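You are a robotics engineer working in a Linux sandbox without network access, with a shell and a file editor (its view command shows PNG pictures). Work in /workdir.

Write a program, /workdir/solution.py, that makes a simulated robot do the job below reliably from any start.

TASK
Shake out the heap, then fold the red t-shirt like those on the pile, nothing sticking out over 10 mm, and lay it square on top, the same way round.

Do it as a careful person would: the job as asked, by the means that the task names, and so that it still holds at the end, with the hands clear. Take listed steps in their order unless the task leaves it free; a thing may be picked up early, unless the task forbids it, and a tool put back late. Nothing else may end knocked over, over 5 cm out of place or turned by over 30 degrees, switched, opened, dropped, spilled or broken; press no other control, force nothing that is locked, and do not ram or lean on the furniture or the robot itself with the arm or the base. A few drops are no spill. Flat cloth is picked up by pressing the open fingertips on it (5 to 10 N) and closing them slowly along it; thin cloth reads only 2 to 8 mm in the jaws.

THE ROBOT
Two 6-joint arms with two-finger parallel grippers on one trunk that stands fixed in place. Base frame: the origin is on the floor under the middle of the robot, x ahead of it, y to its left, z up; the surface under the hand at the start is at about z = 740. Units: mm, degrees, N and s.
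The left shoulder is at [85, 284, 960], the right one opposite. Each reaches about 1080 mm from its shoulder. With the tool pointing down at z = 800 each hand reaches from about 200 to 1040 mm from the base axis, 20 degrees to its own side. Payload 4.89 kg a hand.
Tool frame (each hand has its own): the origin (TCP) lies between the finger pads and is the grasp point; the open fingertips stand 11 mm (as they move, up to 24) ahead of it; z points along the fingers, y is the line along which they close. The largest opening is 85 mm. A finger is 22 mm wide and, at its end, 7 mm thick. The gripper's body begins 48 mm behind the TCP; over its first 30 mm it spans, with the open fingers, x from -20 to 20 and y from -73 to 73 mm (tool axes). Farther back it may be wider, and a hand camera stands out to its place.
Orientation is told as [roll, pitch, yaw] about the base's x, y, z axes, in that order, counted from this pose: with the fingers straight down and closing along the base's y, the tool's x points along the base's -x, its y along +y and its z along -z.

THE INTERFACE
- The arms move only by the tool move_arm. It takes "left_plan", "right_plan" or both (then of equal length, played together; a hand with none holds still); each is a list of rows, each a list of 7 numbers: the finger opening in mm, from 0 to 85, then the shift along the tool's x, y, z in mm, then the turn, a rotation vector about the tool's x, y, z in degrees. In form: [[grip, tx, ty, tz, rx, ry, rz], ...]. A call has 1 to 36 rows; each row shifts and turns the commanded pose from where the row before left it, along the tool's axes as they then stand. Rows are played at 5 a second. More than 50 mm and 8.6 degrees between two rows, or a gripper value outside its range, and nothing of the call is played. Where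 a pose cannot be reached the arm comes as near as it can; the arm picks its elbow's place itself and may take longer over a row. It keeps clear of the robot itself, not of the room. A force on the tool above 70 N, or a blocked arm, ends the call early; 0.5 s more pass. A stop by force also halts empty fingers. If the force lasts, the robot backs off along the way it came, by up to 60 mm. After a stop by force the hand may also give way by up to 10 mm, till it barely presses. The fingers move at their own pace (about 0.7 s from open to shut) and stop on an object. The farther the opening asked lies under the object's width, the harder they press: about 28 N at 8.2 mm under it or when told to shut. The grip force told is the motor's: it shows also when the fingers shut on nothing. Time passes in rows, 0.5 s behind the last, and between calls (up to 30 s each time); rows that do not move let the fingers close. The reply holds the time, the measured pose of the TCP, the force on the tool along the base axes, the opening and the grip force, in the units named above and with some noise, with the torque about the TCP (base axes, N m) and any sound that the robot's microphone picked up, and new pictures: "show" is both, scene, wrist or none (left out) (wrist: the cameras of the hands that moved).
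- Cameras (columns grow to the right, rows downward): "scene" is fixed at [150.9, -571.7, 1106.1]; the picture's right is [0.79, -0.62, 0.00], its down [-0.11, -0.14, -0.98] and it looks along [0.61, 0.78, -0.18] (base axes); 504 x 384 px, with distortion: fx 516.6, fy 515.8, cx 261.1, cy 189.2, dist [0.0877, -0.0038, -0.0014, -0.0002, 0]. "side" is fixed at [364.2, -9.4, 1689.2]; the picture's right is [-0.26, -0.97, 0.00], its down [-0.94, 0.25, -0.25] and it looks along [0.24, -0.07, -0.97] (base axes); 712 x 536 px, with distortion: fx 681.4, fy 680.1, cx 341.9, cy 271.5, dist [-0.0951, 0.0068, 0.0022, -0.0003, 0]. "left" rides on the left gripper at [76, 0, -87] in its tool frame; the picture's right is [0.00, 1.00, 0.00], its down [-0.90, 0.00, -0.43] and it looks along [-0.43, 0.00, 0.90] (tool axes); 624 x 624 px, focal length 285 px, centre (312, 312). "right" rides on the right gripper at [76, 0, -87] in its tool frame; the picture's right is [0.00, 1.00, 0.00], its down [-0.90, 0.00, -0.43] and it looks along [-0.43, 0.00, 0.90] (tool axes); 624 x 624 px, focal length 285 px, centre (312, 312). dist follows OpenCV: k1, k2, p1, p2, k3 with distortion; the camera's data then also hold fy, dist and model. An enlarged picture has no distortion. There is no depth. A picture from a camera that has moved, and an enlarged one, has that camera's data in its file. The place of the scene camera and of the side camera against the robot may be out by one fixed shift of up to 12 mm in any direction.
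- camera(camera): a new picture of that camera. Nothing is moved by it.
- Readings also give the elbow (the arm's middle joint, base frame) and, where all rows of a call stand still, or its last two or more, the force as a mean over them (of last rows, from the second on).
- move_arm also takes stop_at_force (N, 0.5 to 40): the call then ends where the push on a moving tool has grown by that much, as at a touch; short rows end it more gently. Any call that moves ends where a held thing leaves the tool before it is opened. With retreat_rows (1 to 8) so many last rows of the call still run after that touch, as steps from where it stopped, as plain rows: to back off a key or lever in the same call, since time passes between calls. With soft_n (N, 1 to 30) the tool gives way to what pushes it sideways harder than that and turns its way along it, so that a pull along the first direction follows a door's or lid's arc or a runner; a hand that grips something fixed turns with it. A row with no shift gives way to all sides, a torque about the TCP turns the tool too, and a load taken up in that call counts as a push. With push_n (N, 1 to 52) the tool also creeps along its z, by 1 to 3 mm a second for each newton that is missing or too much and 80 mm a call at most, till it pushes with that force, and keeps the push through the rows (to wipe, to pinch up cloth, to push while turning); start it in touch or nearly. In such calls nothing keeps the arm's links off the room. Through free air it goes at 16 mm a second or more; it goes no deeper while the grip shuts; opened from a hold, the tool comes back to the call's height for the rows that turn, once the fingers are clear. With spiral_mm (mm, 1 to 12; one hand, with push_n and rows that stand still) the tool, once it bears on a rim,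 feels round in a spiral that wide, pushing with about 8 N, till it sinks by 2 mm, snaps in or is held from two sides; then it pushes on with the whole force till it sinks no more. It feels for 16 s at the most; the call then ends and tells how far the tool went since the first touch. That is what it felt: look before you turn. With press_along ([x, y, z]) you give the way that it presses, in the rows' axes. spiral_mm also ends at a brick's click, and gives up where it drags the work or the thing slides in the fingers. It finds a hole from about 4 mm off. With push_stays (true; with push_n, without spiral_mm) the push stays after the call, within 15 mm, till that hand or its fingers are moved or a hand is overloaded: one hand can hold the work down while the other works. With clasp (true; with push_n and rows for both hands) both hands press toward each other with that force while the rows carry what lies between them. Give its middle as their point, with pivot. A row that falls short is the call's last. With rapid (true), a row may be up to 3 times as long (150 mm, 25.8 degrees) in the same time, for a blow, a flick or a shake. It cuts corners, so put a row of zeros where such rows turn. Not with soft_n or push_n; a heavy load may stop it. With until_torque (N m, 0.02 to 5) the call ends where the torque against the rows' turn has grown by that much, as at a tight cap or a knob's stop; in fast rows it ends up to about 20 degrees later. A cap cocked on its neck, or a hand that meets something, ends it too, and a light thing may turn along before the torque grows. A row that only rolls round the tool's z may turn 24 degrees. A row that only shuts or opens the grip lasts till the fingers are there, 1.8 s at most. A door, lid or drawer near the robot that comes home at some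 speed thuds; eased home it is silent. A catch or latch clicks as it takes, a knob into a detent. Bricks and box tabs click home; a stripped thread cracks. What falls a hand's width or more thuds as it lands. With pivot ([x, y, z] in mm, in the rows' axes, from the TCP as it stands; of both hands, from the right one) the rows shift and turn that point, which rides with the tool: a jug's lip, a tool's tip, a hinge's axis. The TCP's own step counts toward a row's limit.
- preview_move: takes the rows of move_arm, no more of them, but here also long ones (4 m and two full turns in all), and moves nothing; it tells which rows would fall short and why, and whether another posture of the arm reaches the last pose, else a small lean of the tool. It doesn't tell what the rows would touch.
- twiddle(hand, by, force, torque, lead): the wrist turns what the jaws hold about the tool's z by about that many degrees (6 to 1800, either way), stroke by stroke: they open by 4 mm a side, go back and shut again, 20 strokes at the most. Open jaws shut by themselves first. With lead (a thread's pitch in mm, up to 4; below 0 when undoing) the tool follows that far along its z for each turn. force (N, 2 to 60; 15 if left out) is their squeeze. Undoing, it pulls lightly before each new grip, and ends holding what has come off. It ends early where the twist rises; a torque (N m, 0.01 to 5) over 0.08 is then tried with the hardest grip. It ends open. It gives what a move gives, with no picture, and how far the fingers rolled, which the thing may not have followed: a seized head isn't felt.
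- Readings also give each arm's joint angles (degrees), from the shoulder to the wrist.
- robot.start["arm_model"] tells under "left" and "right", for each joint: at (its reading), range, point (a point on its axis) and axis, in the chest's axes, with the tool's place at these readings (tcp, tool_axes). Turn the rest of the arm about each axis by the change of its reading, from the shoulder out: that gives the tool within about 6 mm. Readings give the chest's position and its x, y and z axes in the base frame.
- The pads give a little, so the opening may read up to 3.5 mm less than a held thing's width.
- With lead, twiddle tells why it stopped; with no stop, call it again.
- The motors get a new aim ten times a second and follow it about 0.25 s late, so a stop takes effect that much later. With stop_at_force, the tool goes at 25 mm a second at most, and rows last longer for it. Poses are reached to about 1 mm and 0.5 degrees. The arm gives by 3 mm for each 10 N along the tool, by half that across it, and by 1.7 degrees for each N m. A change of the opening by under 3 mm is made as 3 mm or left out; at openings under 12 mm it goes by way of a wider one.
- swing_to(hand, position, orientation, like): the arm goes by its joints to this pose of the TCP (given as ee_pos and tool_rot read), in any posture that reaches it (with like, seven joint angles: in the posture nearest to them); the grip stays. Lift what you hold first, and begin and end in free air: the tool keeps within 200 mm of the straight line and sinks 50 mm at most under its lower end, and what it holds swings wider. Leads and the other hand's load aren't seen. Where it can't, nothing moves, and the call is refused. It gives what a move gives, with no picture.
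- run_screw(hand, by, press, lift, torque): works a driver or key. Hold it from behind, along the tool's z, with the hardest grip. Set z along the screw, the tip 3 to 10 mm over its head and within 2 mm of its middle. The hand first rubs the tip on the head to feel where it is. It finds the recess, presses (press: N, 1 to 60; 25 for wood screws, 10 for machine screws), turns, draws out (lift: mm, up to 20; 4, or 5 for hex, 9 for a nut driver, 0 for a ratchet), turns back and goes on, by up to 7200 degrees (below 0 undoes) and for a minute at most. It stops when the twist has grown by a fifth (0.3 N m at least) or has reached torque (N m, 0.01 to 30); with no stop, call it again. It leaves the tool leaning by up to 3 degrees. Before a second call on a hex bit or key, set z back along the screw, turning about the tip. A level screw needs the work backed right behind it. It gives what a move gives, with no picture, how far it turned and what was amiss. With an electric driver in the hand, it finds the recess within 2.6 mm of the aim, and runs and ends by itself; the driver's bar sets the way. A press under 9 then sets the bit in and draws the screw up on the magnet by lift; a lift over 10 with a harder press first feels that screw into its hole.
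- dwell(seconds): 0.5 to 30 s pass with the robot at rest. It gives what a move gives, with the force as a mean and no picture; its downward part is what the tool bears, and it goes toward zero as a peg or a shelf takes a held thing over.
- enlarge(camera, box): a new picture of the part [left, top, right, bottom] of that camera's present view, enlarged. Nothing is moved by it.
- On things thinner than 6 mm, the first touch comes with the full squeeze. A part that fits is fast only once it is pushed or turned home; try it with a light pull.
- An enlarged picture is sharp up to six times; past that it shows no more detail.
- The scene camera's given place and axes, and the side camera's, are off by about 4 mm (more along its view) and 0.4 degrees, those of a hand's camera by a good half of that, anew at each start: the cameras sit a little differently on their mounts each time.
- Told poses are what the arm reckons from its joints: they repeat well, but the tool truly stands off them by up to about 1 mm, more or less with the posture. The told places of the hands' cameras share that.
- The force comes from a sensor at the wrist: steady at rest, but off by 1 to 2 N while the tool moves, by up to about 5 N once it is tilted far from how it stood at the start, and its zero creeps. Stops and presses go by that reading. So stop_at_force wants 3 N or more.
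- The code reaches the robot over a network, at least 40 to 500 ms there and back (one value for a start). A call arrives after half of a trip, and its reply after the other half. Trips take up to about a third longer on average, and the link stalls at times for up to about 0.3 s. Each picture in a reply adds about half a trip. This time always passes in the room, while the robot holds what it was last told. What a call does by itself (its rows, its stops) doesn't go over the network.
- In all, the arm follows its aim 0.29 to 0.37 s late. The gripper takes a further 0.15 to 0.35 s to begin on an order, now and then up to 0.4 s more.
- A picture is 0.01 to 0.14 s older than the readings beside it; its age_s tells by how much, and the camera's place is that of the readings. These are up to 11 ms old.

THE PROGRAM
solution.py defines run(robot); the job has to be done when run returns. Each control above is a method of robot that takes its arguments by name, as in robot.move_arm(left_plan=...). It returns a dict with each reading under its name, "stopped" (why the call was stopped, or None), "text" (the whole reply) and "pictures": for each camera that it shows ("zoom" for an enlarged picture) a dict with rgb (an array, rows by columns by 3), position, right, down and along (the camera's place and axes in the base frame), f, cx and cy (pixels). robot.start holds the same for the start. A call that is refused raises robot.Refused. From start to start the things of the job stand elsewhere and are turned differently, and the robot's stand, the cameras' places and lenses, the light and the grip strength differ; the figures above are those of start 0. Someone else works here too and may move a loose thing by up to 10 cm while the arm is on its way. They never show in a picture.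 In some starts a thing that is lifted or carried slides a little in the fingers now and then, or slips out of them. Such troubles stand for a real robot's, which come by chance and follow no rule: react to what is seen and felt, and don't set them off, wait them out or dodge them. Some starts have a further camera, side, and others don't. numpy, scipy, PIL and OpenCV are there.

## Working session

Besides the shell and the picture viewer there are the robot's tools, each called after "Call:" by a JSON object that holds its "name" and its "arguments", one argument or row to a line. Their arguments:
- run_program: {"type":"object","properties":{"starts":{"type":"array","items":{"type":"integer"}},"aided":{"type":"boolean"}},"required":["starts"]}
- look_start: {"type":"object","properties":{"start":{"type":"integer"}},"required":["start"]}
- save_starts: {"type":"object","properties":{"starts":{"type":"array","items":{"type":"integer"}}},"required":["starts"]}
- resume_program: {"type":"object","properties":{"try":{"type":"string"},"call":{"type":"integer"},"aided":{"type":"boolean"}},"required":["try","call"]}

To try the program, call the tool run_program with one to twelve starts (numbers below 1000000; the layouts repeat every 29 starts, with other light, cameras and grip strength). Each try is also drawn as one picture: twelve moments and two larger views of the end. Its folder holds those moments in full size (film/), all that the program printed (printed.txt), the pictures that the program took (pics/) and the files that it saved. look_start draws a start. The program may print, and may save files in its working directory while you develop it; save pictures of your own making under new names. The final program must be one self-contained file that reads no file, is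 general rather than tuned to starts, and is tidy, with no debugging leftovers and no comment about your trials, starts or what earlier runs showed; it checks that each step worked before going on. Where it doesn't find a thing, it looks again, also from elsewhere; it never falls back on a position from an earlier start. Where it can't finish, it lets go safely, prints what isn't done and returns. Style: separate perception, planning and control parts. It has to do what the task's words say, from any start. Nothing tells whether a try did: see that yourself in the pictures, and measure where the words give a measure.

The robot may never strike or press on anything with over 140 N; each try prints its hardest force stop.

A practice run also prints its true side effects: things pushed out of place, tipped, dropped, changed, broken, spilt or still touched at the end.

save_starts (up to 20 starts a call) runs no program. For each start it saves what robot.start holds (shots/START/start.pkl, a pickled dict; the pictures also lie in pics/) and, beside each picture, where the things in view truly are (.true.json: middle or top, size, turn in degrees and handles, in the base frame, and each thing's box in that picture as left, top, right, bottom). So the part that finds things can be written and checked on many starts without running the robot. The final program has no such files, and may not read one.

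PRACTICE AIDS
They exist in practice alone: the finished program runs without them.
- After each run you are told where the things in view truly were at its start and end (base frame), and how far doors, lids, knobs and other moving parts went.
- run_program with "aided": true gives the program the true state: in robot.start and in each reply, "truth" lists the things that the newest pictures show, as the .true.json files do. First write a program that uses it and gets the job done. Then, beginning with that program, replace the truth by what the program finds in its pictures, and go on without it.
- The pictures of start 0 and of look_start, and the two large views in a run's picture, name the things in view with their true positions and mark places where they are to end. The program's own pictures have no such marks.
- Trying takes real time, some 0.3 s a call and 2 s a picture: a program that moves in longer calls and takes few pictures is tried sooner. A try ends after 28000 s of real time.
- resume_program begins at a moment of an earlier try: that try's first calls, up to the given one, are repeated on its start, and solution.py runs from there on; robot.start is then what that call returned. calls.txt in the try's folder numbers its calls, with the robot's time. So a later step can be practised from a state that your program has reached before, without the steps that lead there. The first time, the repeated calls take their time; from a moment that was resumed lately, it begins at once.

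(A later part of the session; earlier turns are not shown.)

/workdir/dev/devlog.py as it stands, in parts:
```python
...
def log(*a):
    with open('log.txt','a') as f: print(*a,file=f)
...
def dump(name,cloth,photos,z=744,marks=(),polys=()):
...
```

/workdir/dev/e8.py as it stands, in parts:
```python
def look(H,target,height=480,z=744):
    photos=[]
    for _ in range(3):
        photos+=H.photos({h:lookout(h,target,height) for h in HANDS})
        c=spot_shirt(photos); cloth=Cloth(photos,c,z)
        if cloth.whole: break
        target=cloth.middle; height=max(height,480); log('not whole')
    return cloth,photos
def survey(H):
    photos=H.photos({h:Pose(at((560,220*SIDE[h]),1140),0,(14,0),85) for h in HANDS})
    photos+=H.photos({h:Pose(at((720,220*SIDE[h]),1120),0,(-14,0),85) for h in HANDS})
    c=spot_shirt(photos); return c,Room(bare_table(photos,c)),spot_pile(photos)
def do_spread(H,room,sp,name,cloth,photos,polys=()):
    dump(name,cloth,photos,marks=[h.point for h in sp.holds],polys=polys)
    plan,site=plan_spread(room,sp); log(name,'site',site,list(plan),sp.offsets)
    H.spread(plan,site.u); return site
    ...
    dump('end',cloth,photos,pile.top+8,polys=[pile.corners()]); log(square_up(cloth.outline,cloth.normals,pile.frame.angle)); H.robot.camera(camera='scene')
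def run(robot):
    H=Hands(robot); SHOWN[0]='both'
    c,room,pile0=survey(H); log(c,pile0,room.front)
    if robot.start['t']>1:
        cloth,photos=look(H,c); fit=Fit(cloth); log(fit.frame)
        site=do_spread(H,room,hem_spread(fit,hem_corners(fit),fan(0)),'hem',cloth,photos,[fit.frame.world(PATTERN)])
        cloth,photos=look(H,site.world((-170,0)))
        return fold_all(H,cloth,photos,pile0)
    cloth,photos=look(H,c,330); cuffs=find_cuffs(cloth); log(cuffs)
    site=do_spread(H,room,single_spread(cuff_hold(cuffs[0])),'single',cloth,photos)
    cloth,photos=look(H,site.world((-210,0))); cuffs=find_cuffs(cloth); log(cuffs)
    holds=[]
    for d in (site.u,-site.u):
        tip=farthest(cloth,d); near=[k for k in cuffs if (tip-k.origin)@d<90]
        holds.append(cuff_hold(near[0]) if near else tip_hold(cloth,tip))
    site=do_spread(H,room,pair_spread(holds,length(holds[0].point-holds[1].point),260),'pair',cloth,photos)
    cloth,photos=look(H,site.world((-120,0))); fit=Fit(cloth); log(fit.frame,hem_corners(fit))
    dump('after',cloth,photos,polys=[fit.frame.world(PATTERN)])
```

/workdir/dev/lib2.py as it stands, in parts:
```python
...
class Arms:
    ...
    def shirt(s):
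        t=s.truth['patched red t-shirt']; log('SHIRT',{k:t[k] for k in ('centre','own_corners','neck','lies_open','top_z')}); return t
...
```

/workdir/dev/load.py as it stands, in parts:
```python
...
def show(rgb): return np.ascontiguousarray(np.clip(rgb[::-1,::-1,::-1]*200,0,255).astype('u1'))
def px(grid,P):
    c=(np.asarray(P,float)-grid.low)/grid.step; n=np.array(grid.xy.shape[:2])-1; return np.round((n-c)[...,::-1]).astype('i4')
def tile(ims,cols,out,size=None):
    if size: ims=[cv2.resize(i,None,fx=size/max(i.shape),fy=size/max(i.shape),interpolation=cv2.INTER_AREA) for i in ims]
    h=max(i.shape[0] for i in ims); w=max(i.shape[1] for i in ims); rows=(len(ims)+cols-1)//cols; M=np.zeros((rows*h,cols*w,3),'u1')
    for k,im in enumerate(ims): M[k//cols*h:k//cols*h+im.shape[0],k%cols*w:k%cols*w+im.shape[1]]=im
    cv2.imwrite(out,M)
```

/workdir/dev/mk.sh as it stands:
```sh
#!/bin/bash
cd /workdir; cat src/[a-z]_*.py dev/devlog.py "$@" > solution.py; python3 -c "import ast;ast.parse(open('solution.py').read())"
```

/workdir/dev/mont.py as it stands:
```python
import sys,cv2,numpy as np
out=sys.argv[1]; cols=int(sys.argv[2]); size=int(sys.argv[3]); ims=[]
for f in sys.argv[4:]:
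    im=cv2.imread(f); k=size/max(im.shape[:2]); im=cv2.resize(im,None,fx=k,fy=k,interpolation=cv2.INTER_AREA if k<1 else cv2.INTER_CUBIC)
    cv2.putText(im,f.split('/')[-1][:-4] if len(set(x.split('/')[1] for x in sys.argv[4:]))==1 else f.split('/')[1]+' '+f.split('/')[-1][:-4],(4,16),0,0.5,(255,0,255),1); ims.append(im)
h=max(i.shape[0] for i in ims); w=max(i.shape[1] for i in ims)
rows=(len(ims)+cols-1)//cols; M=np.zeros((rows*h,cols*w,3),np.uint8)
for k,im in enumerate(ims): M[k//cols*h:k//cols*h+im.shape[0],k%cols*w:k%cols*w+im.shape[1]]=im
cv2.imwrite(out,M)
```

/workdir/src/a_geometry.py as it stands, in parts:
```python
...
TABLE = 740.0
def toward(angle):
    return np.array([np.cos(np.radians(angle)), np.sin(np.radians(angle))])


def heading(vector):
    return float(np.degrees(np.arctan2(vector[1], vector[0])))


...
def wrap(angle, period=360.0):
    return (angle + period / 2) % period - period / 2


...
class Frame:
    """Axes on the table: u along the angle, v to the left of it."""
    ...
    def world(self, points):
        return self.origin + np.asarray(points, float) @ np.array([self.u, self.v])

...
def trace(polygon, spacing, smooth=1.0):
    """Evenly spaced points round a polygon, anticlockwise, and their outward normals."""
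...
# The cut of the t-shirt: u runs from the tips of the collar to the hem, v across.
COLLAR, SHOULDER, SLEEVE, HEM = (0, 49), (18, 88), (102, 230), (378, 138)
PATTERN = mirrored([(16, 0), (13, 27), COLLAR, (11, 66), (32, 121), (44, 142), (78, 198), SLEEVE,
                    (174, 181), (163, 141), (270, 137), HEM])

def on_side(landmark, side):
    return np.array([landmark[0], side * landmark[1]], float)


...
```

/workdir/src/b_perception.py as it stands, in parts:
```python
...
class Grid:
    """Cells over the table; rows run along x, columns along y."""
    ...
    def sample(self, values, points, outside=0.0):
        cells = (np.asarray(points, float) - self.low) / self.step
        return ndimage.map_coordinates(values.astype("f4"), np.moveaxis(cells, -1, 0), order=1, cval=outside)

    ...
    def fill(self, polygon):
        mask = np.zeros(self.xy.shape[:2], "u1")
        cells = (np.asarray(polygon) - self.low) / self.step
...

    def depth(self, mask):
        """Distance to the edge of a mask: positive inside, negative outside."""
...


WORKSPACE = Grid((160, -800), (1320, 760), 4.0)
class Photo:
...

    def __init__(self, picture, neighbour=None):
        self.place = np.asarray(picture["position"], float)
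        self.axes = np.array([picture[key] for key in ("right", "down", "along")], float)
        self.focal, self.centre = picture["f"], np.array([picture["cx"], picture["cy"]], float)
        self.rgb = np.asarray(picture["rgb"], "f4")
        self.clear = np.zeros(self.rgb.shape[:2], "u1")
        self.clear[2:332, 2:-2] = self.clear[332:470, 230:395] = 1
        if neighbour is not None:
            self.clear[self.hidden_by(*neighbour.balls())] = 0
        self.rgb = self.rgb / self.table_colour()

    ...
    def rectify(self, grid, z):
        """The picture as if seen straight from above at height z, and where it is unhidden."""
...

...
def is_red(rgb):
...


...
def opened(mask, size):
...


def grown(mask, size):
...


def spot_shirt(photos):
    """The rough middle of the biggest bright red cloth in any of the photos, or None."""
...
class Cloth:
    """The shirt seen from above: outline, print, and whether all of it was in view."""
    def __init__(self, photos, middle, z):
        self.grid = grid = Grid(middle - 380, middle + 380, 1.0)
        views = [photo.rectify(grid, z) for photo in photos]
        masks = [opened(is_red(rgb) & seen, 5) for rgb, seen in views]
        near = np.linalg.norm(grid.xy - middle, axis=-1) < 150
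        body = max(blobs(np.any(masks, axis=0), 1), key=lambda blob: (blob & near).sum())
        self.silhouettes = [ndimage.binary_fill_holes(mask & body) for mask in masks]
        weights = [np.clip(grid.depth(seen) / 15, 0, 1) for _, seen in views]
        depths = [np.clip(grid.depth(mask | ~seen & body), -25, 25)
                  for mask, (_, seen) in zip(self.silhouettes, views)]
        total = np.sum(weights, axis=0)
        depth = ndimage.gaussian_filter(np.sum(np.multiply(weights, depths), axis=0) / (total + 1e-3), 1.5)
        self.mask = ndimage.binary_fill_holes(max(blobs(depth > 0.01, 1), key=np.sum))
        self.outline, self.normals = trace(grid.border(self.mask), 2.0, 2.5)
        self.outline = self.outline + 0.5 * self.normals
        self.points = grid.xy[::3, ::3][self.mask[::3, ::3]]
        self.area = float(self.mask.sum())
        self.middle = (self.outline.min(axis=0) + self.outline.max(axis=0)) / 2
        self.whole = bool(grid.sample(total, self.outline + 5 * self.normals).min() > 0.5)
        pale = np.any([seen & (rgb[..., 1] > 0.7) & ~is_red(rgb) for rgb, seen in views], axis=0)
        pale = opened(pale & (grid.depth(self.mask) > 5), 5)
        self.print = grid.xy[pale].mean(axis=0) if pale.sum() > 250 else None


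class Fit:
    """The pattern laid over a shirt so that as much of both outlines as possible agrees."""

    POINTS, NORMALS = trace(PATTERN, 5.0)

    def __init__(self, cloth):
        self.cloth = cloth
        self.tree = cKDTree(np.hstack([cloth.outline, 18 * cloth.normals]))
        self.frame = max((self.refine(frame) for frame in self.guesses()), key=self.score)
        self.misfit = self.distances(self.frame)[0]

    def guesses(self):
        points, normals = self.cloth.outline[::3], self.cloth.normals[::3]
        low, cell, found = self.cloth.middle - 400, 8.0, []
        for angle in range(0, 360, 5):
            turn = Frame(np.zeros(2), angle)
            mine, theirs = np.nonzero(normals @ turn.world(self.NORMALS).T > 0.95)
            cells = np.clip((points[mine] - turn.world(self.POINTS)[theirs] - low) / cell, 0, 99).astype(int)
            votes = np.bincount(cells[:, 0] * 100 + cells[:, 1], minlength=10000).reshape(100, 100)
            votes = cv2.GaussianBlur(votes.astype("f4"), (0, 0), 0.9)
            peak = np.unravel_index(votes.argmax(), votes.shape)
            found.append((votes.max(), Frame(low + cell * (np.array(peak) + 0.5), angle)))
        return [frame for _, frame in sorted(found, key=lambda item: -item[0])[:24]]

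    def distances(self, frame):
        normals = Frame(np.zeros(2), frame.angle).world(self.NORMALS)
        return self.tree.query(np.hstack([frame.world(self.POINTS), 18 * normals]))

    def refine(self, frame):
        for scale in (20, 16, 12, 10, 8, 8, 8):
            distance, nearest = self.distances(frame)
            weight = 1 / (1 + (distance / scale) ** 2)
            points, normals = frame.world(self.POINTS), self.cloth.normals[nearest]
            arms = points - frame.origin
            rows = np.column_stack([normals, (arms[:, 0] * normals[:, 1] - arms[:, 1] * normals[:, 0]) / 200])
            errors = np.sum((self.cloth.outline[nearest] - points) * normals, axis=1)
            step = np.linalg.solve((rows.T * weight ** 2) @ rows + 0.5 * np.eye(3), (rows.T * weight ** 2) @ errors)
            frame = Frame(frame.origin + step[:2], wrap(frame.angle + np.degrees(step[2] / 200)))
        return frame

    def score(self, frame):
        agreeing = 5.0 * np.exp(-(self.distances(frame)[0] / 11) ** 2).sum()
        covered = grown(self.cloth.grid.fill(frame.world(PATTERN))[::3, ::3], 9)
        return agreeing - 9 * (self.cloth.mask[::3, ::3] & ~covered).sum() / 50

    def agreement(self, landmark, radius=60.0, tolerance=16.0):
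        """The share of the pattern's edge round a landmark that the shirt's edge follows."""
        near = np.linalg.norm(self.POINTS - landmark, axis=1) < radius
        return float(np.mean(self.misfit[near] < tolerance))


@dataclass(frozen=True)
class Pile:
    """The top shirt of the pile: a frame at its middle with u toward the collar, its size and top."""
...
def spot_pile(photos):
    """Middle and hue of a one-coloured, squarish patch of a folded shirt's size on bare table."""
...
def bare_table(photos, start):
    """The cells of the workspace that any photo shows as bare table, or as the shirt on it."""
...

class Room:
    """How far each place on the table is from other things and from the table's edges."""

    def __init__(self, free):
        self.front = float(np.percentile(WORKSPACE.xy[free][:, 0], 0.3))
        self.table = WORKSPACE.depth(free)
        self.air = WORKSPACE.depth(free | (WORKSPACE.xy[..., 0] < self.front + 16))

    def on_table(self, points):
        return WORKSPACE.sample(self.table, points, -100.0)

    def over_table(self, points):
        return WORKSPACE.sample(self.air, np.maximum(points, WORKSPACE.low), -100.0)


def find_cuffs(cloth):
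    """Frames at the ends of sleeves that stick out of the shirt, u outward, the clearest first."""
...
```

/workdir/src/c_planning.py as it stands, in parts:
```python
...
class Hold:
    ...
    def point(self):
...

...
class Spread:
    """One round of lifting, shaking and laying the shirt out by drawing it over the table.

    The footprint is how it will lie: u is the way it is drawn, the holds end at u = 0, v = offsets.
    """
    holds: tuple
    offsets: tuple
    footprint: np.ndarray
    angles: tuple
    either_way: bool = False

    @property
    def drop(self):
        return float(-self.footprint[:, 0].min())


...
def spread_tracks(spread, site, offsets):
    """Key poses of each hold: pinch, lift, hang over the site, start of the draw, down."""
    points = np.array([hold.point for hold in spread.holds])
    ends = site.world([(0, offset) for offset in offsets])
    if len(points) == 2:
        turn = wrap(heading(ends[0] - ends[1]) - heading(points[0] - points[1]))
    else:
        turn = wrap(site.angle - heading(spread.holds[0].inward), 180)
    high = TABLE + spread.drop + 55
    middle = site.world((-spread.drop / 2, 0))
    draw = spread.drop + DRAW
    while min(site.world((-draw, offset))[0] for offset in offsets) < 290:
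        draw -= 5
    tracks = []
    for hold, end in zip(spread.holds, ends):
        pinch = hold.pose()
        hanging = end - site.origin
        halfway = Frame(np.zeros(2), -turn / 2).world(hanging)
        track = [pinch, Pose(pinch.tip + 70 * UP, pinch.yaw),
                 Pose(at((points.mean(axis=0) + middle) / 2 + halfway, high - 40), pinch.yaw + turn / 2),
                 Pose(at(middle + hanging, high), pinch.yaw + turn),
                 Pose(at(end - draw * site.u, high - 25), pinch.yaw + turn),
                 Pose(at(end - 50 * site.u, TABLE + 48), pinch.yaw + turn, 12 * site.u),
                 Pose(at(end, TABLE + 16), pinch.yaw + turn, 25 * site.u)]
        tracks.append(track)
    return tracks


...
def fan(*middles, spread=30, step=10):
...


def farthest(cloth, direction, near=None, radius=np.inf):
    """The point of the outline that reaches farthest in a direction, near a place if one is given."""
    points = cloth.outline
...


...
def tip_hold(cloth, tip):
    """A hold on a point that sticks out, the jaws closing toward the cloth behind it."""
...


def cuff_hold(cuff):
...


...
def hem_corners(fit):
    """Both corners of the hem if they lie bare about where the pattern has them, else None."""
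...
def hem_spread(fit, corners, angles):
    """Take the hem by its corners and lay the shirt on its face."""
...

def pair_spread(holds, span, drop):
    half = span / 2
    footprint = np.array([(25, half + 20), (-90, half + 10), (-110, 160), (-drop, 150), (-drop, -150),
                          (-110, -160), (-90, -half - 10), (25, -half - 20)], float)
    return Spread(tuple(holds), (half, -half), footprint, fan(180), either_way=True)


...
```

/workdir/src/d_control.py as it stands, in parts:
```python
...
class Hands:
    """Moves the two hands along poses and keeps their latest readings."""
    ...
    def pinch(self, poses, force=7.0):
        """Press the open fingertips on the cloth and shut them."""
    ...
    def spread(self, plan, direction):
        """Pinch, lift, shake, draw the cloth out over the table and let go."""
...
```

View /workdir/dev/a.png

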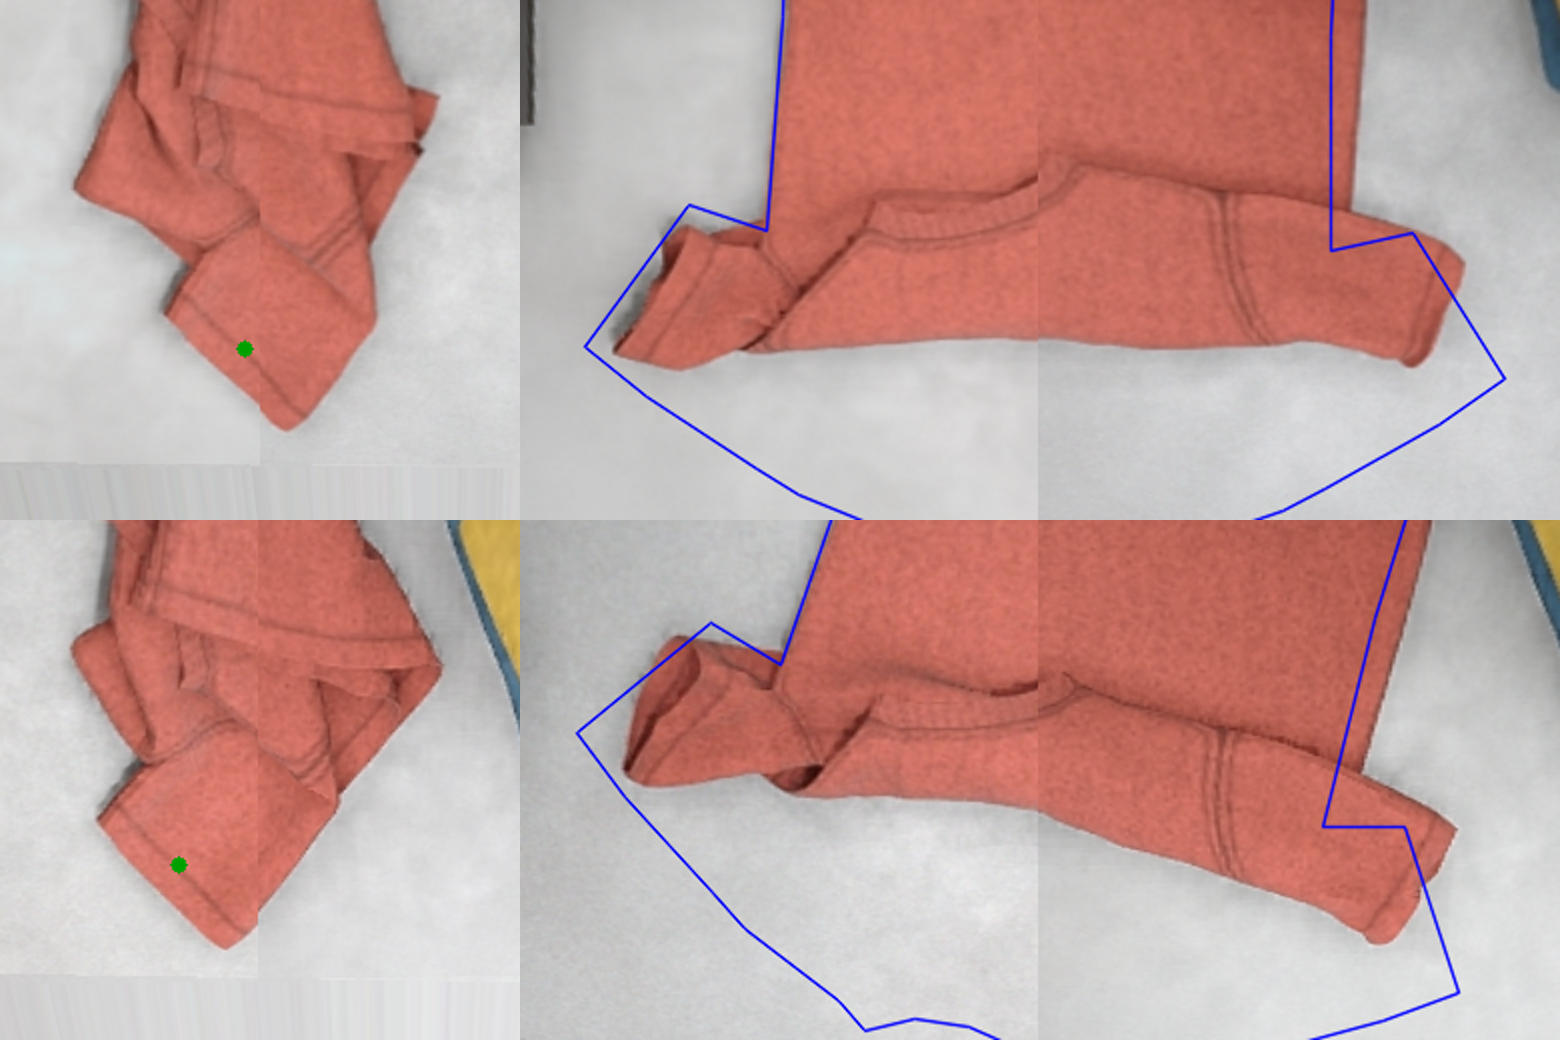

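```bash
cd /workdir; python3 - <<'E'
s=open('src/c_planning.py').read()
s=s.replace('''    either_way: bool = False
''','''    either_way: bool = False
    opposed: bool = False
''')
s=s.replace('''        halfway = Frame(np.zeros(2), -turn / 2).world(hanging)
''','''        halfway = Frame(np.zeros(2), -turn / 2).world(hanging)
        yaw = pinch.yaw + turn
        if spread.opposed:
            yaw += np.clip(wrap(heading(-hanging) - heading(hold.inward) - turn), -60, 60)
''')
s=s.replace("high - 40), pinch.yaw + turn / 2)","high - 40), (pinch.yaw + yaw) / 2)").replace("pinch.yaw + turn),","yaw),").replace("pinch.yaw + turn, 12 * site.u","yaw, 12 * site.u").replace("pinch.yaw + turn, 25 * site.u","yaw, 25 * site.u")
s=s.replace('''def pair_spread(holds, span, drop):
    half = span / 2''','''def pair_spread(holds, span, drop, angles, sign):
    half = span / 2''').replace("return Spread(tuple(holds), (half, -half), footprint, fan(180), either_way=True)","return Spread(tuple(holds), (sign * half, -sign * half), footprint, angles, opposed=True)")
open('src/c_planning.py','w').write(s)
s=open('dev/e8.py').read()
open('dev/common.py','w').write(s[:s.index('def run(robot)')])
E
sed -i 's#dev/devlog.py "#dev/devlog.py dev/common.py "#' dev/mk.sh
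cat > dev/e9.py <<'E'
def run(robot):
    H=Hands(robot); SHOWN[0]='scene'; log(time.ctime())
    c,room,pile0=survey(H); log(c,pile0,room.front); y=pile0[0][1]
    cloth,photos=look(H,c)
    if robot.start['t']<45:
        cuffs=find_cuffs(cloth); holds=[]
        for d in (toward(0),toward(180)):
            tip=farthest(cloth,d); near=[k for k in cuffs if (tip-k.origin)@d<90]
            holds.append(cuff_hold(near[0]) if near else tip_hold(cloth,tip))
        sp=pair_spread(holds,385,260,fan(0),1) if y>-160 else pair_spread(holds,385,260,fan(180),-1)
        site=do_spread(H,room,sp,'pair',cloth,photos)
        cloth,photos=look(H,site.world((-120,0)))
    fit=Fit(cloth); log(fit.frame,hem_corners(fit),cloth.print)
    sp=hem_spread(fit,hem_corners(fit),fan(0)); a=abs(sp.offsets[0])*np.sign(sp.holds[0].point[1]-sp.holds[1].point[1])
    site=do_spread(H,room,replace(sp,offsets=(a,-a)),'hem',cloth,photos,[fit.frame.world(PATTERN)])
    cloth,photos=look(H,site.world((-170,0))); fit=Fit(cloth)
    dump('after',cloth,photos,polys=[fit.frame.world(PATTERN)]); log(time.ctime())
E
bash dev/mk.sh dev/e9.py
```

```text
(no output)
```

Call:
{"name": "resume_program", "arguments": {
  "try": "013_start0",
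  "call": 11
}}

```text
start 0: the program crashed; ended at 72 s after 11 calls; force stops 0; side effects: none; picture: runs/014_start0/film.png
truly, at the start (base frame, mm): patched red t-shirt middle [722.0, 109.0, 763.0], its own corners (two of the hem, then the upper outer ends) [[643.0, 63.0, 742.0], [728.0, 29.0, 755.0], [802.0, 42.0, 751.0], [658.0, 195.0, 741.0]], the middle of its top edge [835.0, 109.0, 755.0], 24% lying open; short divider middle [545.0, 383.0, 757.0], turned -180.0 degrees; long divider middle [545.0, 418.0, 757.0], turned -180.0 degrees; short divider middle [545.0, 453.0, 757.0], turned -180.0 degrees; divider holder middle [545.0, 453.0, 746.0], turned -90.0 degrees; long divider middle [545.0, 488.0, 757.0], turned -180.0 degrees; folded yellow t-shirt middle [618.0, -203.0, 770.0], turned -73.0 degrees; short divider middle [545.0, 523.0, 757.0], turned -180.0 degrees; green button tube middle [398.0, 487.0, 762.0], turned -90.0 degrees; folded blue t-shirt middle [621.0, -193.0, 750.0], turned -76.0 degrees; pink chalk shaker middle [332.0, 450.0, 760.0], turned -90.0 degrees; blue darning wool middle [332.0, 525.0, 761.0], turned -90.0 degrees; number four slice middle [605.0, -500.0, 749.0], turned -180.0 degrees
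truly, at the end (base frame, mm): patched red t-shirt middle [479.0, 103.0, 748.0], its own corners (two of the hem, then the upper outer ends) [[661.0, 238.0, 750.0], [633.0, -49.0, 742.0], [438.0, -109.0, 747.0], [382.0, 302.0, 741.0]], the middle of its top edge [395.0, 80.0, 742.0], 69% lying open; short divider middle [545.0, 383.0, 757.0], turned -180.0 degrees; folded yellow t-shirt middle [618.0, -203.0, 770.0], turned -73.0 degrees; long divider middle [545.0, 418.0, 757.0], turned -180.0 degrees; folded blue t-shirt middle [621.0, -193.0, 750.0], turned -76.0 degrees; short divider middle [545.0, 453.0, 757.0], turned -180.0 degrees; divider holder middle [545.0, 453.0, 746.0], turned -90.0 degrees; long divider middle [545.0, 488.0, 757.0], turned -180.0 degrees
Traceback (most recent call last):
  File "solution.py", line 1054, in run
    sp=hem_spread(fit,hem_corners(fit),fan(0)); a=abs(sp.offsets[0])*np.sign(sp.holds[0].point[1]-sp.holds[1].point[1])
  File "solution.py", line 764, in hem_spread
    across = unit(corners[0] - corners[1])
                  ~~~~~~~^^^
TypeError: 'NoneType' object is not subscriptable
```

Call:
{"name": "resume_program", "arguments": {
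  "try": "013_start9",
  "call": 11
}}

```text
start 9: the program crashed; ended at 42 s after 2 calls; force stops 0; side effects: none; picture: runs/015_start9/film.png
truly, at the start (base frame, mm): patched red t-shirt middle [677.0, 174.0, 763.0], its own corners (two of the hem, then the upper outer ends) [[599.0, 127.0, 742.0], [685.0, 94.0, 755.0], [758.0, 108.0, 751.0], [612.0, 259.0, 741.0]], the middle of its top edge [790.0, 176.0, 755.0], 24% lying open; short divider middle [545.0, 483.0, 757.0], turned -180.0 degrees; long divider middle [545.0, 518.0, 757.0], turned -180.0 degrees; folded yellow t-shirt middle [617.0, -132.0, 770.0], turned -73.0 degrees; short divider middle [545.0, 553.0, 757.0], turned -180.0 degrees; divider holder middle [545.0, 553.0, 746.0], turned -90.0 degrees; folded blue t-shirt middle [620.0, -122.0, 750.0], turned -76.0 degrees; long divider middle [545.0, 588.0, 757.0], turned -180.0 degrees; short divider middle [545.0, 623.0, 757.0], turned -180.0 degrees; green button tube middle [398.0, 587.0, 762.0], turned -90.0 degrees; pink chalk shaker middle [332.0, 550.0, 760.0], turned -90.0 degrees; blue darning wool middle [332.0, 625.0, 761.0], turned -90.0 degrees
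truly, at the end (base frame, mm): patched red t-shirt middle [581.0, 67.0, 753.0], its own corners (two of the hem, then the upper outer ends) [[533.0, 121.0, 780.0], [429.0, 42.0, 741.0], [384.0, 59.0, 751.0], [787.0, 136.0, 751.0]], the middle of its top edge [554.0, 117.0, 765.0], 40% lying open; folded yellow t-shirt middle [617.0, -132.0, 770.0], turned -73.0 degrees; folded blue t-shirt middle [620.0, -122.0, 750.0], turned -76.0 degrees; number two slice middle [725.0, -401.0, 749.0], turned -180.0 degrees; number four slice middle [605.0, -400.0, 749.0], turned -180.0 degrees
Traceback (most recent call last):
  File "solution.py", line 1043, in run
    c,room,pile0=survey(H); log(c,pile0,room.front); y=pile0[0][1]
                                                       ~~~~~^^^
TypeError: 'NoneType' object is not subscriptable
```

Call:
{"name": "resume_program", "arguments": {
  "try": "013_start22",
  "call": 19
}}

```text
start 22: the program ran to its end; ended at 89 s after 11 calls; force stops 0; side effects: none; picture: runs/016_start22/film.png
truly, at the start (base frame, mm): patched red t-shirt middle [667.0, 97.0, 763.0], its own corners (two of the hem, then the upper outer ends) [[581.0, 69.0, 742.0], [657.0, 17.0, 755.0], [732.0, 15.0, 751.0], [623.0, 195.0, 741.0]], the middle of its top edge [778.0, 74.0, 755.0], 24% lying open; folded yellow t-shirt middle [542.0, -186.0, 770.0], turned -72.0 degrees; folded blue t-shirt middle [545.0, -176.0, 750.0], turned -75.0 degrees; short divider middle [495.0, 433.0, 757.0], turned -180.0 degrees; long divider middle [495.0, 468.0, 757.0], turned -180.0 degrees; short divider middle [495.0, 503.0, 757.0], turned -180.0 degrees; long divider middle [495.0, 538.0, 757.0], turned -180.0 degrees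; divider holder middle [495.0, 503.0, 746.0], turned -90.0 degrees; short divider middle [495.0, 573.0, 757.0], turned -180.0 degrees; green button tube middle [348.0, 538.0, 762.0], turned -90.0 degrees; number two slice middle [675.0, -451.0, 749.0], turned -180.0 degrees; number four slice middle [555.0, -449.0, 749.0], turned -180.0 degrees; leaflet middle [748.0, 725.0, 873.0], turned -90.0 degrees; pink chalk shaker middle [282.0, 500.0, 760.0], turned -90.0 degrees; blue darning wool middle [282.0, 575.0, 761.0], turned -90.0 degrees; hem plate middle [778.0, -460.0, 744.0], turned 90.0 degrees
truly, at the end (base frame, mm): patched red t-shirt middle [612.0, 126.0, 744.0], its own corners (two of the hem, then the upper outer ends) [[710.0, -96.0, 748.0], [852.0, 144.0, 752.0], [626.0, 290.0, 741.0], [412.0, -2.0, 747.0]], the middle of its top edge [465.0, 223.0, 742.0], 96% lying open; folded yellow t-shirt middle [542.0, -186.0, 770.0], turned -72.0 degrees; folded blue t-shirt middle [545.0, -176.0, 750.0], turned -75.0 degrees; short divider middle [495.0, 433.0, 757.0], turned -180.0 degrees
```

```bash
cd /workdir; grep -h Dec runs/01[456]*/log.txt; grep -v move runs/014_start0/log.txt runs/016_start22/log.txt | cut -c1-250; python3 dev/mont.py dev/a.png 4 420 runs/014_start0/v*.png $(ls runs/014_start0/pics/*scene.png | tail -2) $(ls runs/014_start0/pics/*left.png | tail -1) runs/016_start22/v*.png $(ls runs/016_start22/pics/*scene.png | tail -2)
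```

```text
Sun Dec 27 09:34:25 2026
Sun Dec 27 09:43:01 2026
Sun Dec 27 09:52:29 2026
Sun Dec 27 09:55:55 2026
runs/014_start0/log.txt:Sun Dec 27 09:34:25 2026
runs/014_start0/log.txt:[578.  32.] (array([ 615.80004883, -205.40002441]), np.float32(43.804867)) 276.0
runs/014_start0/log.txt:pair site Frame(origin=array([400., 112.]), angle=180) ['left', 'right'] (-192.5, 192.5)
runs/014_start0/log.txt:Frame(origin=array([ 485.45839101, -124.92889984]), angle=np.float64(83.63692036474532)) None None
runs/016_start22/log.txt:Sun Dec 27 09:52:29 2026
runs/016_start22/log.txt:[516. 148.] (array([ 538.40002441, -187.20002747]), np.float32(43.686367)) 224.0
runs/016_start22/log.txt:Frame(origin=array([285.85570478, 190.54169899]), angle=np.float64(-16.733089027731353)) [array([686.45798656, 212.75385298]), array([604.16539392, -61.44530092])] None
runs/016_start22/log.txt:hem site Frame(origin=array([768.,  32.]), angle=-30) ['left', 'right'] (np.float64(130.1408806065585), np.float64(-130.1408806065585))
runs/016_start22/log.txt:Sun Dec 27 09:55:55 2026
```

View /workdir/dev/a.png

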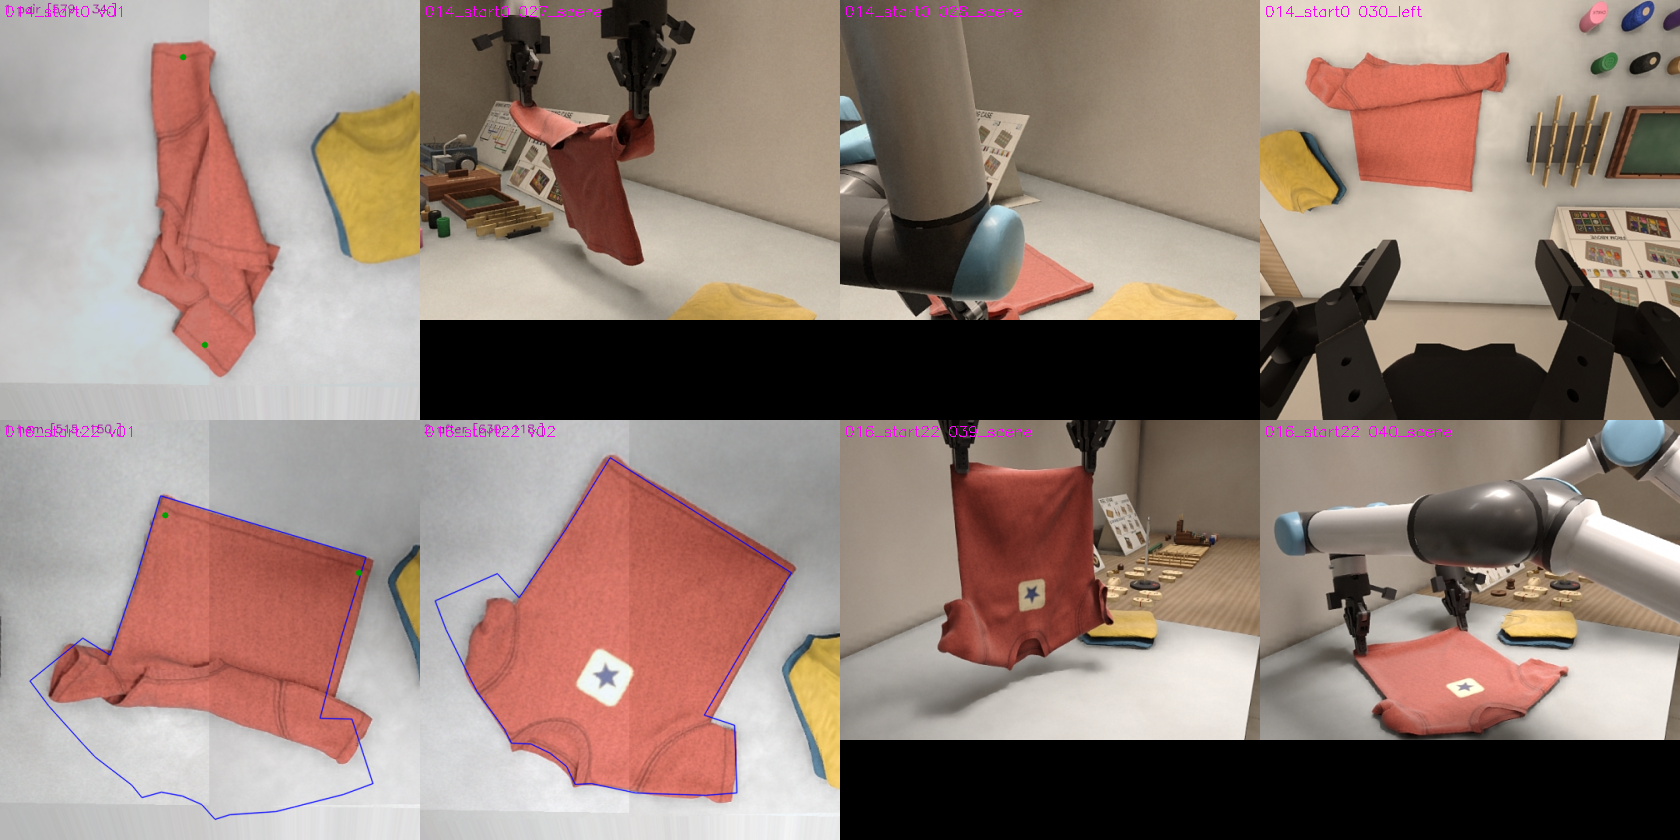

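```bash
cd /workdir; python3 - <<'E'
s=open('src/b_perception.py').read()
old=s[s.index("class Fit:"):s.index("@dataclass(frozen=True)\nclass Pile")]
new='''class Fit:
    """The pattern, from some u on, laid over a shirt so that as much of both outlines as possible agrees."""

    def __init__(self, cloth, beyond=-np.inf):
        points, normals = trace(PATTERN, 5.0)
        self.cloth, self.points, self.normals = cloth, points[points[:, 0] > beyond], normals[points[:, 0] > beyond]
        self.tree = cKDTree(np.hstack([cloth.outline, 18 * cloth.normals]))
        self.frame = max((self.refine(frame) for frame in self.guesses()), key=self.score)
        self.misfit = self.distances(self.frame)[0]

    def guesses(self):
        points, normals = self.cloth.outline[::3], self.cloth.normals[::3]
        low, cell, found = self.cloth.middle - 400, 8.0, []
        for angle in range(0, 360, 5):
            turn = Frame(np.zeros(2), angle)
            mine, theirs = np.nonzero(normals @ turn.world(self.normals).T > 0.95)
            cells = np.clip((points[mine] - turn.world(self.points)[theirs] - low) / cell, 0, 99).astype(int)
            votes = np.bincount(cells[:, 0] * 100 + cells[:, 1], minlength=10000).reshape(100, 100)
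            votes = cv2.GaussianBlur(votes.astype("f4"), (0, 0), 0.9)
            peak = np.unravel_index(votes.argmax(), votes.shape)
            found.append((votes.max(), Frame(low + cell * (np.array(peak) + 0.5), angle)))
        return [frame for _, frame in sorted(found, key=lambda item: -item[0])[:24]]

    def distances(self, frame):
        normals = Frame(np.zeros(2), frame.angle).world(self.normals)
        return self.tree.query(np.hstack([frame.world(self.points), 18 * normals]))

    def refine(self, frame):
        for scale in (20, 16, 12, 10, 10, 10, 10):
            distance, nearest = self.distances(frame)
            weight = 1 / (1 + (distance / scale) ** 2) ** 2
            points, normals = frame.world(self.points), self.cloth.normals[nearest]
            pivot = points.mean(axis=0)
            arms = (points - pivot) / 200
            rows = np.column_stack([normals, arms[:, 0] * normals[:, 1] - arms[:, 1] * normals[:, 0]])
            errors = np.sum((self.cloth.outline[nearest] - points) * normals, axis=1)
            step = np.linalg.solve((rows.T * weight) @ rows + 0.2 * np.eye(3), (rows.T * weight) @ errors)
            turn = np.degrees(step[2] / 200)
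            frame = Frame(Frame(pivot + step[:2], turn).world(frame.origin - pivot), wrap(frame.angle + turn))
        return frame

    def score(self, frame):
        agreeing = 5.0 * np.exp(-(self.distances(frame)[0] / 14) ** 2).sum()
        covered = grown(self.cloth.grid.fill(frame.world(PATTERN))[::3, ::3], 11)
        return agreeing - 9 * (self.cloth.mask[::3, ::3] & ~covered).sum() / 100

    def agreement(self, landmark, radius=60.0, tolerance=16.0):
        """The share of the pattern's edge round a landmark that the shirt's edge follows."""
        near = np.linalg.norm(self.points - landmark, axis=1) < radius
        return float(np.mean(self.misfit[near] < tolerance))

    def lies_flat(self):
        """Whether the body is spread out smooth; the sleeves may be turned in."""
        parts = [((378, 0), 110, 0.8), ((10, 0), 85, 0.75)]
        parts += [(on_side(place, side), 70, 0.6) for side in (1, -1) for place in (HEM, (250, 138))]
        parts += [(on_side(SHOULDER, side), 30, 0.6) for side in (1, -1)]
        return all(self.agreement(place, radius) >= least for place, radius, least in parts)


def find_hem(cloth):
    """The pattern's frame and the corners of the hem, if the lower end of the shirt lies bare; else None."""
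    fit = Fit(cloth, beyond=270)
    if np.mean(fit.misfit < 18) < 0.75:
        return None
    corners = []
    for side in (1, -1):
        expected = fit.frame.world(on_side(HEM, side))
        near = cloth.outline[np.linalg.norm(cloth.outline - expected, axis=1) < 45]
        if not len(near):
            return None
        corners.append(near[np.argmax(near @ (fit.frame.u + side * fit.frame.v))])
    return fit.frame, corners


'''
s=s.replace(old,new)
old=s[s.index("class Room:"):s.index("    def on_table(")]
new='''def occupied(photos):
    """The cells of the workspace where every photo shows something that is neither table nor shirt."""
    votes = []
    for photo in photos:
        rgb, seen = photo.rectify(WORKSPACE, TABLE)
        strange = (rgb.min(axis=-1) < 0.7 * rgb.max(axis=-1)) | (rgb.max(axis=-1) < 0.35)
        votes.append(seen & strange & ~grown(is_red(rgb), 7))
    return opened(np.all(votes, axis=0), 3)


class Room:
    """How far each place on the table is from other things and from the table's edges."""

    def __init__(self, free):
        self.free = free
        self.front = float(np.percentile(WORKSPACE.xy[free][:, 0], 0.3))
        self.table = WORKSPACE.depth(free)
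        self.air = WORKSPACE.depth(free | (WORKSPACE.xy[..., 0] < self.front + 16))

    def updated(self, photos, shirt):
        return Room((self.free | bare_table(photos, shirt)) & ~occupied(photos))

'''
s=s.replace(old,new)
open('src/b_perception.py','w').write(s)
E
cat > dev/t11.py <<'E'
import sys,time; sys.path.insert(0,'dev')
from load import *
np.set_printoptions(precision=0,suppress=True)
ims=[]
def draw(cloth,ph,polys=(),marks=()):
    im=show(ph.rectify(cloth.grid,744)[0]); g=cloth.grid
    for P in polys: cv2.polylines(im,[px(g,P)],True,(255,0,0),1)
    for P in marks: cv2.circle(im,tuple(int(c) for c in px(g,P)),6,(0,160,0),-1)
    ims.append(im[110:-110,110:-110])
def last(r): return [sorted(glob.glob(f'runs/{r}/pics/*_{h}.png'))[-1] for h in ('left','right')]
sets=[last(r) for r in ('013_start0','013_start4','013_start9','013_start22','014_start0','016_start22','012_start21','015_start9')]
sets+=[['runs/'+f+'_zoom.png'] for f in ['005_start21/pics/022','005_start13/pics/023','005_start22/pics/025','005_start0/pics/025','005_start9/pics/024','005_start8/pics/033','008_start21/pics/044','008_start21/pics/055']]
for fs in sets:
    ph=[photo(f) for f in fs]; c=S.spot_shirt(ph); cl=S.Cloth(ph,c,744); t=time.time(); fit=S.Fit(cl); hem=S.find_hem(cl)
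    print(fs[0],cl.whole,cl.print,round(fit.score(fit.frame)),fit.lies_flat(),round(np.mean(S.Fit(cl,270).misfit<18),2),round(time.time()-t,1)); draw(cl,ph[0],[(hem[0] if hem else fit.frame).world(S.PATTERN)],hem[1] if hem else [])
tile(ims,8,'dev/a.png',220)
for f in sorted(glob.glob('runs/015_start9/pics/*_[lr]*.png'))[-4:]: print(f,S.spot_pile([photo(f)]))
E
python3 dev/t11.py;  python3 dev/mont.py dev/b.png 4 400 $(ls runs/015_start9/pics/*_[lr]*.png | tail -4)
```

```text
runs/013_start0/pics/023_left.png True None 684 False 0.86 0.4
runs/013_start4/pics/021_left.png True None 680 False 1.0 0.3
runs/013_start9/pics/023_left.png True None 696 False 0.86 0.3
runs/013_start22/pics/023_left.png True None 673 False 1.0 0.3
runs/014_start0/pics/030_left.png True None 595 False 1.0 0.3
runs/016_start22/pics/042_left.png True [568. 149.] 1030 True 1.0 0.3
runs/012_start21/pics/063_left.png True None 580 False 0.78 0.5
runs/015_start9/pics/019_left.png False None 364 False 0.73 0.4
runs/005_start21/pics/022_zoom.png True [468.  85.] 596 False 0.85 0.5
runs/005_start13/pics/023_zoom.png True [466. 133.] 520 False 0.92 0.5
runs/005_start22/pics/025_zoom.png False None 620 False 0.78 0.5
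runs/005_start0/pics/025_zoom.png False None 626 False 0.73 0.5
runs/005_start9/pics/024_zoom.png False None 419 False 0.66 0.5
runs/005_start8/pics/033_zoom.png False None 329 False 0.72 0.4
runs/008_start21/pics/044_zoom.png True None 957 True 1.0 0.5
runs/008_start21/pics/055_zoom.png True None 439 False 0.78 0.3
runs/015_start9/pics/018_left.png None
runs/015_start9/pics/018_right.png None
runs/015_start9/pics/019_left.png None
runs/015_start9/pics/019_right.png None
```

View /workdir/dev/a.png

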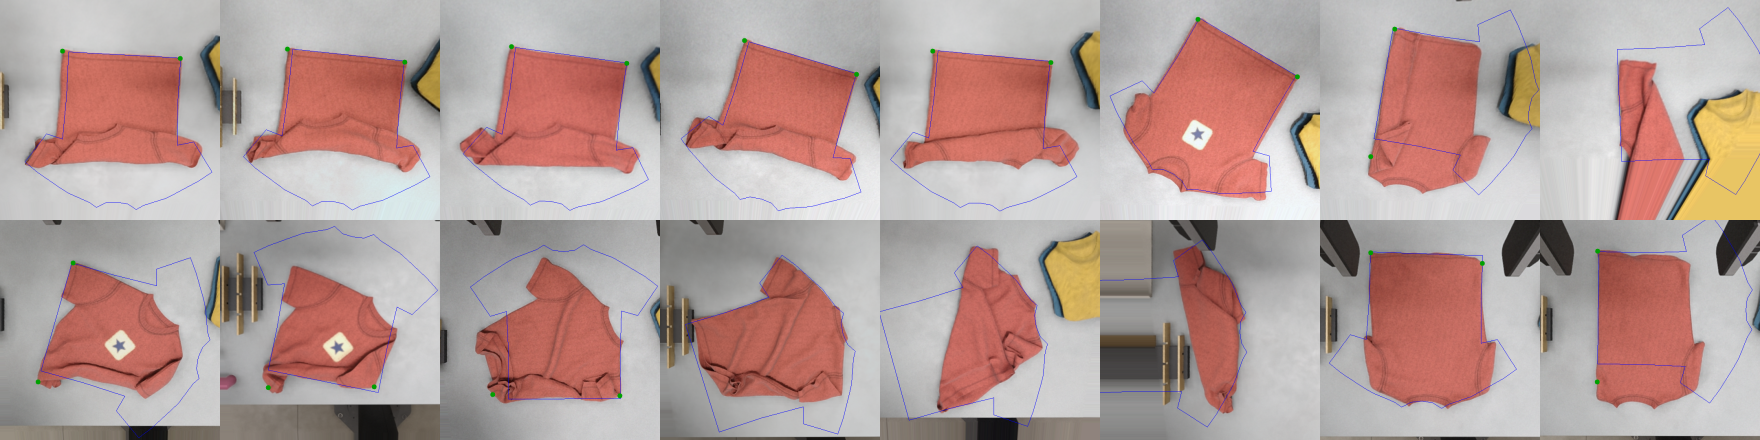

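View /workdir/dev/b.png

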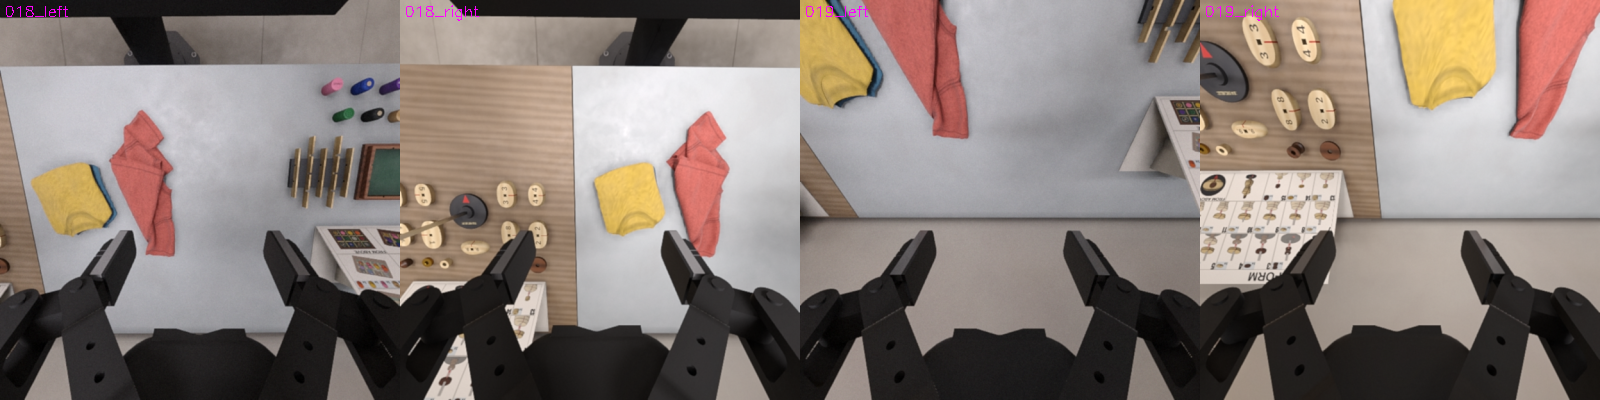

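```bash
cd /workdir; grep -h -o "left the[^(]*\|slip[^(]*" runs/0*/log.txt | sort | uniq -c | head; grep -h "move" runs/00[4-9]*/log.txt | grep -i "left the\|stopp\|held" | cut -c1-220 | head -5; python3 - <<'E'
s=open('src/a_geometry.py').read()
s=s.replace("(102, 230), (378, 138)","(102, 230), (378, 141)").replace("(163, 141), (270, 137), HEM","(163, 142), (270, 140), HEM")
open('src/a_geometry.py','w').write(s)
s=open('src/b_perception.py').read()
s=s.replace("self.clear[2:332, 2:-2] = self.clear[332:470, 230:395] = 1","self.clear[2:336, 2:-2] = self.clear[336:410, 2:135] = self.clear[336:410, 489:-2] = 1\n        self.clear[336:470, 230:395] = jaws_open")
s=s.replace("def __init__(self, picture, neighbour=None):","def __init__(self, picture, neighbour=None, jaws_open=True):")
s=s.replace('''    if np.mean(fit.misfit < 18) < 0.75:
        return None
''','''    if min(fit.agreement(place, radius, 14) for place, radius in (((378, 0), 110), ((310, 140), 45), ((310, -140), 45))) < 0.8:
        return None
''')
s+='''

def has_moved(cloth, photo, point):
    """Whether a close view of a place shows the shirt's edge elsewhere than it was."""
    grid = Grid(point - 45, point + 45, 1.5)
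    rgb, seen = photo.rectify(grid, cloth.z)
    depth = cloth.grid.sample(cloth.grid.depth(cloth.mask), grid.xy, -50.0)
    red = opened(is_red(rgb), 3)
    bare = ~ndimage.binary_fill_holes(red)
    return np.sum(seen & (red & (depth < -11) | bare & (depth > 11))) * grid.step ** 2 > 300
'''
s=s.replace("self.grid = grid = Grid(middle - 380, middle + 380, 1.0)","self.z, self.photos = z, photos\n        self.grid = grid = Grid(middle - 380, middle + 380, 1.0)")
open('src/b_perception.py','w').write(s)
E
python3 dev/t11.py | cut -c1-100
```

```text
      1 left the tool; the commanded pose is now the measured one 
move 4 {'stop_at_force': 4} t 7.0 real 20.0 stop stopped in row 3 (left hand): the force on the tool changed by as much as was asked; the commanded pose now lies on the row's line, as far along as the tool got ('left', [
move 4 {'stop_at_force': 4} t 5.8 real 24.4 stop stopped in row 3 (left hand): the force on the tool changed by as much as was asked; the commanded pose now lies on the row's line, as far along as the tool got ('left', [
move 4 {'stop_at_force': 4} t 6.7 real 26.6 stop stopped in row 3 (left hand): the force on the tool changed by as much as was asked; the commanded pose now lies on the row's line, as far along as the tool got ('left', [
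move 4 {'stop_at_force': 4} t 6.5 real 19.2 stop stopped in row 3 (left hand): the force on the tool changed by as much as was asked; the commanded pose now lies on the row's line, as far along as the tool got ('left', [
move 4 {'stop_at_force': 4} t 6.8 real 17.5 stop stopped in row 4 (left hand): the force on the tool changed by as much as was asked; the commanded pose now lies on the row's line, as far along as the tool got ('left', [
runs/013_start0/pics/023_left.png True None 759 False 1.0 0.4
runs/013_start4/pics/021_left.png True None 749 False 1.0 0.5
runs/013_start9/pics/023_left.png True None 775 False 1.0 0.4
runs/013_start22/pics/023_left.png True None 740 False 1.0 0.4
runs/014_start0/pics/030_left.png True None 654 False 1.0 0.4
runs/016_start22/pics/042_left.png True [568. 149.] 1087 True 1.0 0.3
runs/012_start21/pics/063_left.png True None 493 False 0.79 0.2
runs/015_start9/pics/019_left.png False None 363 False 0.72 0.2
runs/005_start21/pics/022_zoom.png True [468.  85.] 593 False 0.86 0.4
runs/005_start13/pics/023_zoom.png True [466. 133.] 516 False 0.89 0.2
runs/005_start22/pics/025_zoom.png False None 603 False 0.79 0.3
runs/005_start0/pics/025_zoom.png False None 630 False 0.79 0.3
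runs/005_start9/pics/024_zoom.png False None 422 False 0.77 0.2
runs/005_start8/pics/033_zoom.png False None 328 False 0.72 0.2
runs/008_start21/pics/044_zoom.png True None 953 True 1.0 0.3
runs/008_start21/pics/055_zoom.png True None 438 False 0.78 0.3
runs/015_start9/pics/018_left.png None
runs/015_start9/pics/018_right.png None
runs/015_start9/pics/019_left.png None
runs/015_start9/pics/019_right.png None
```

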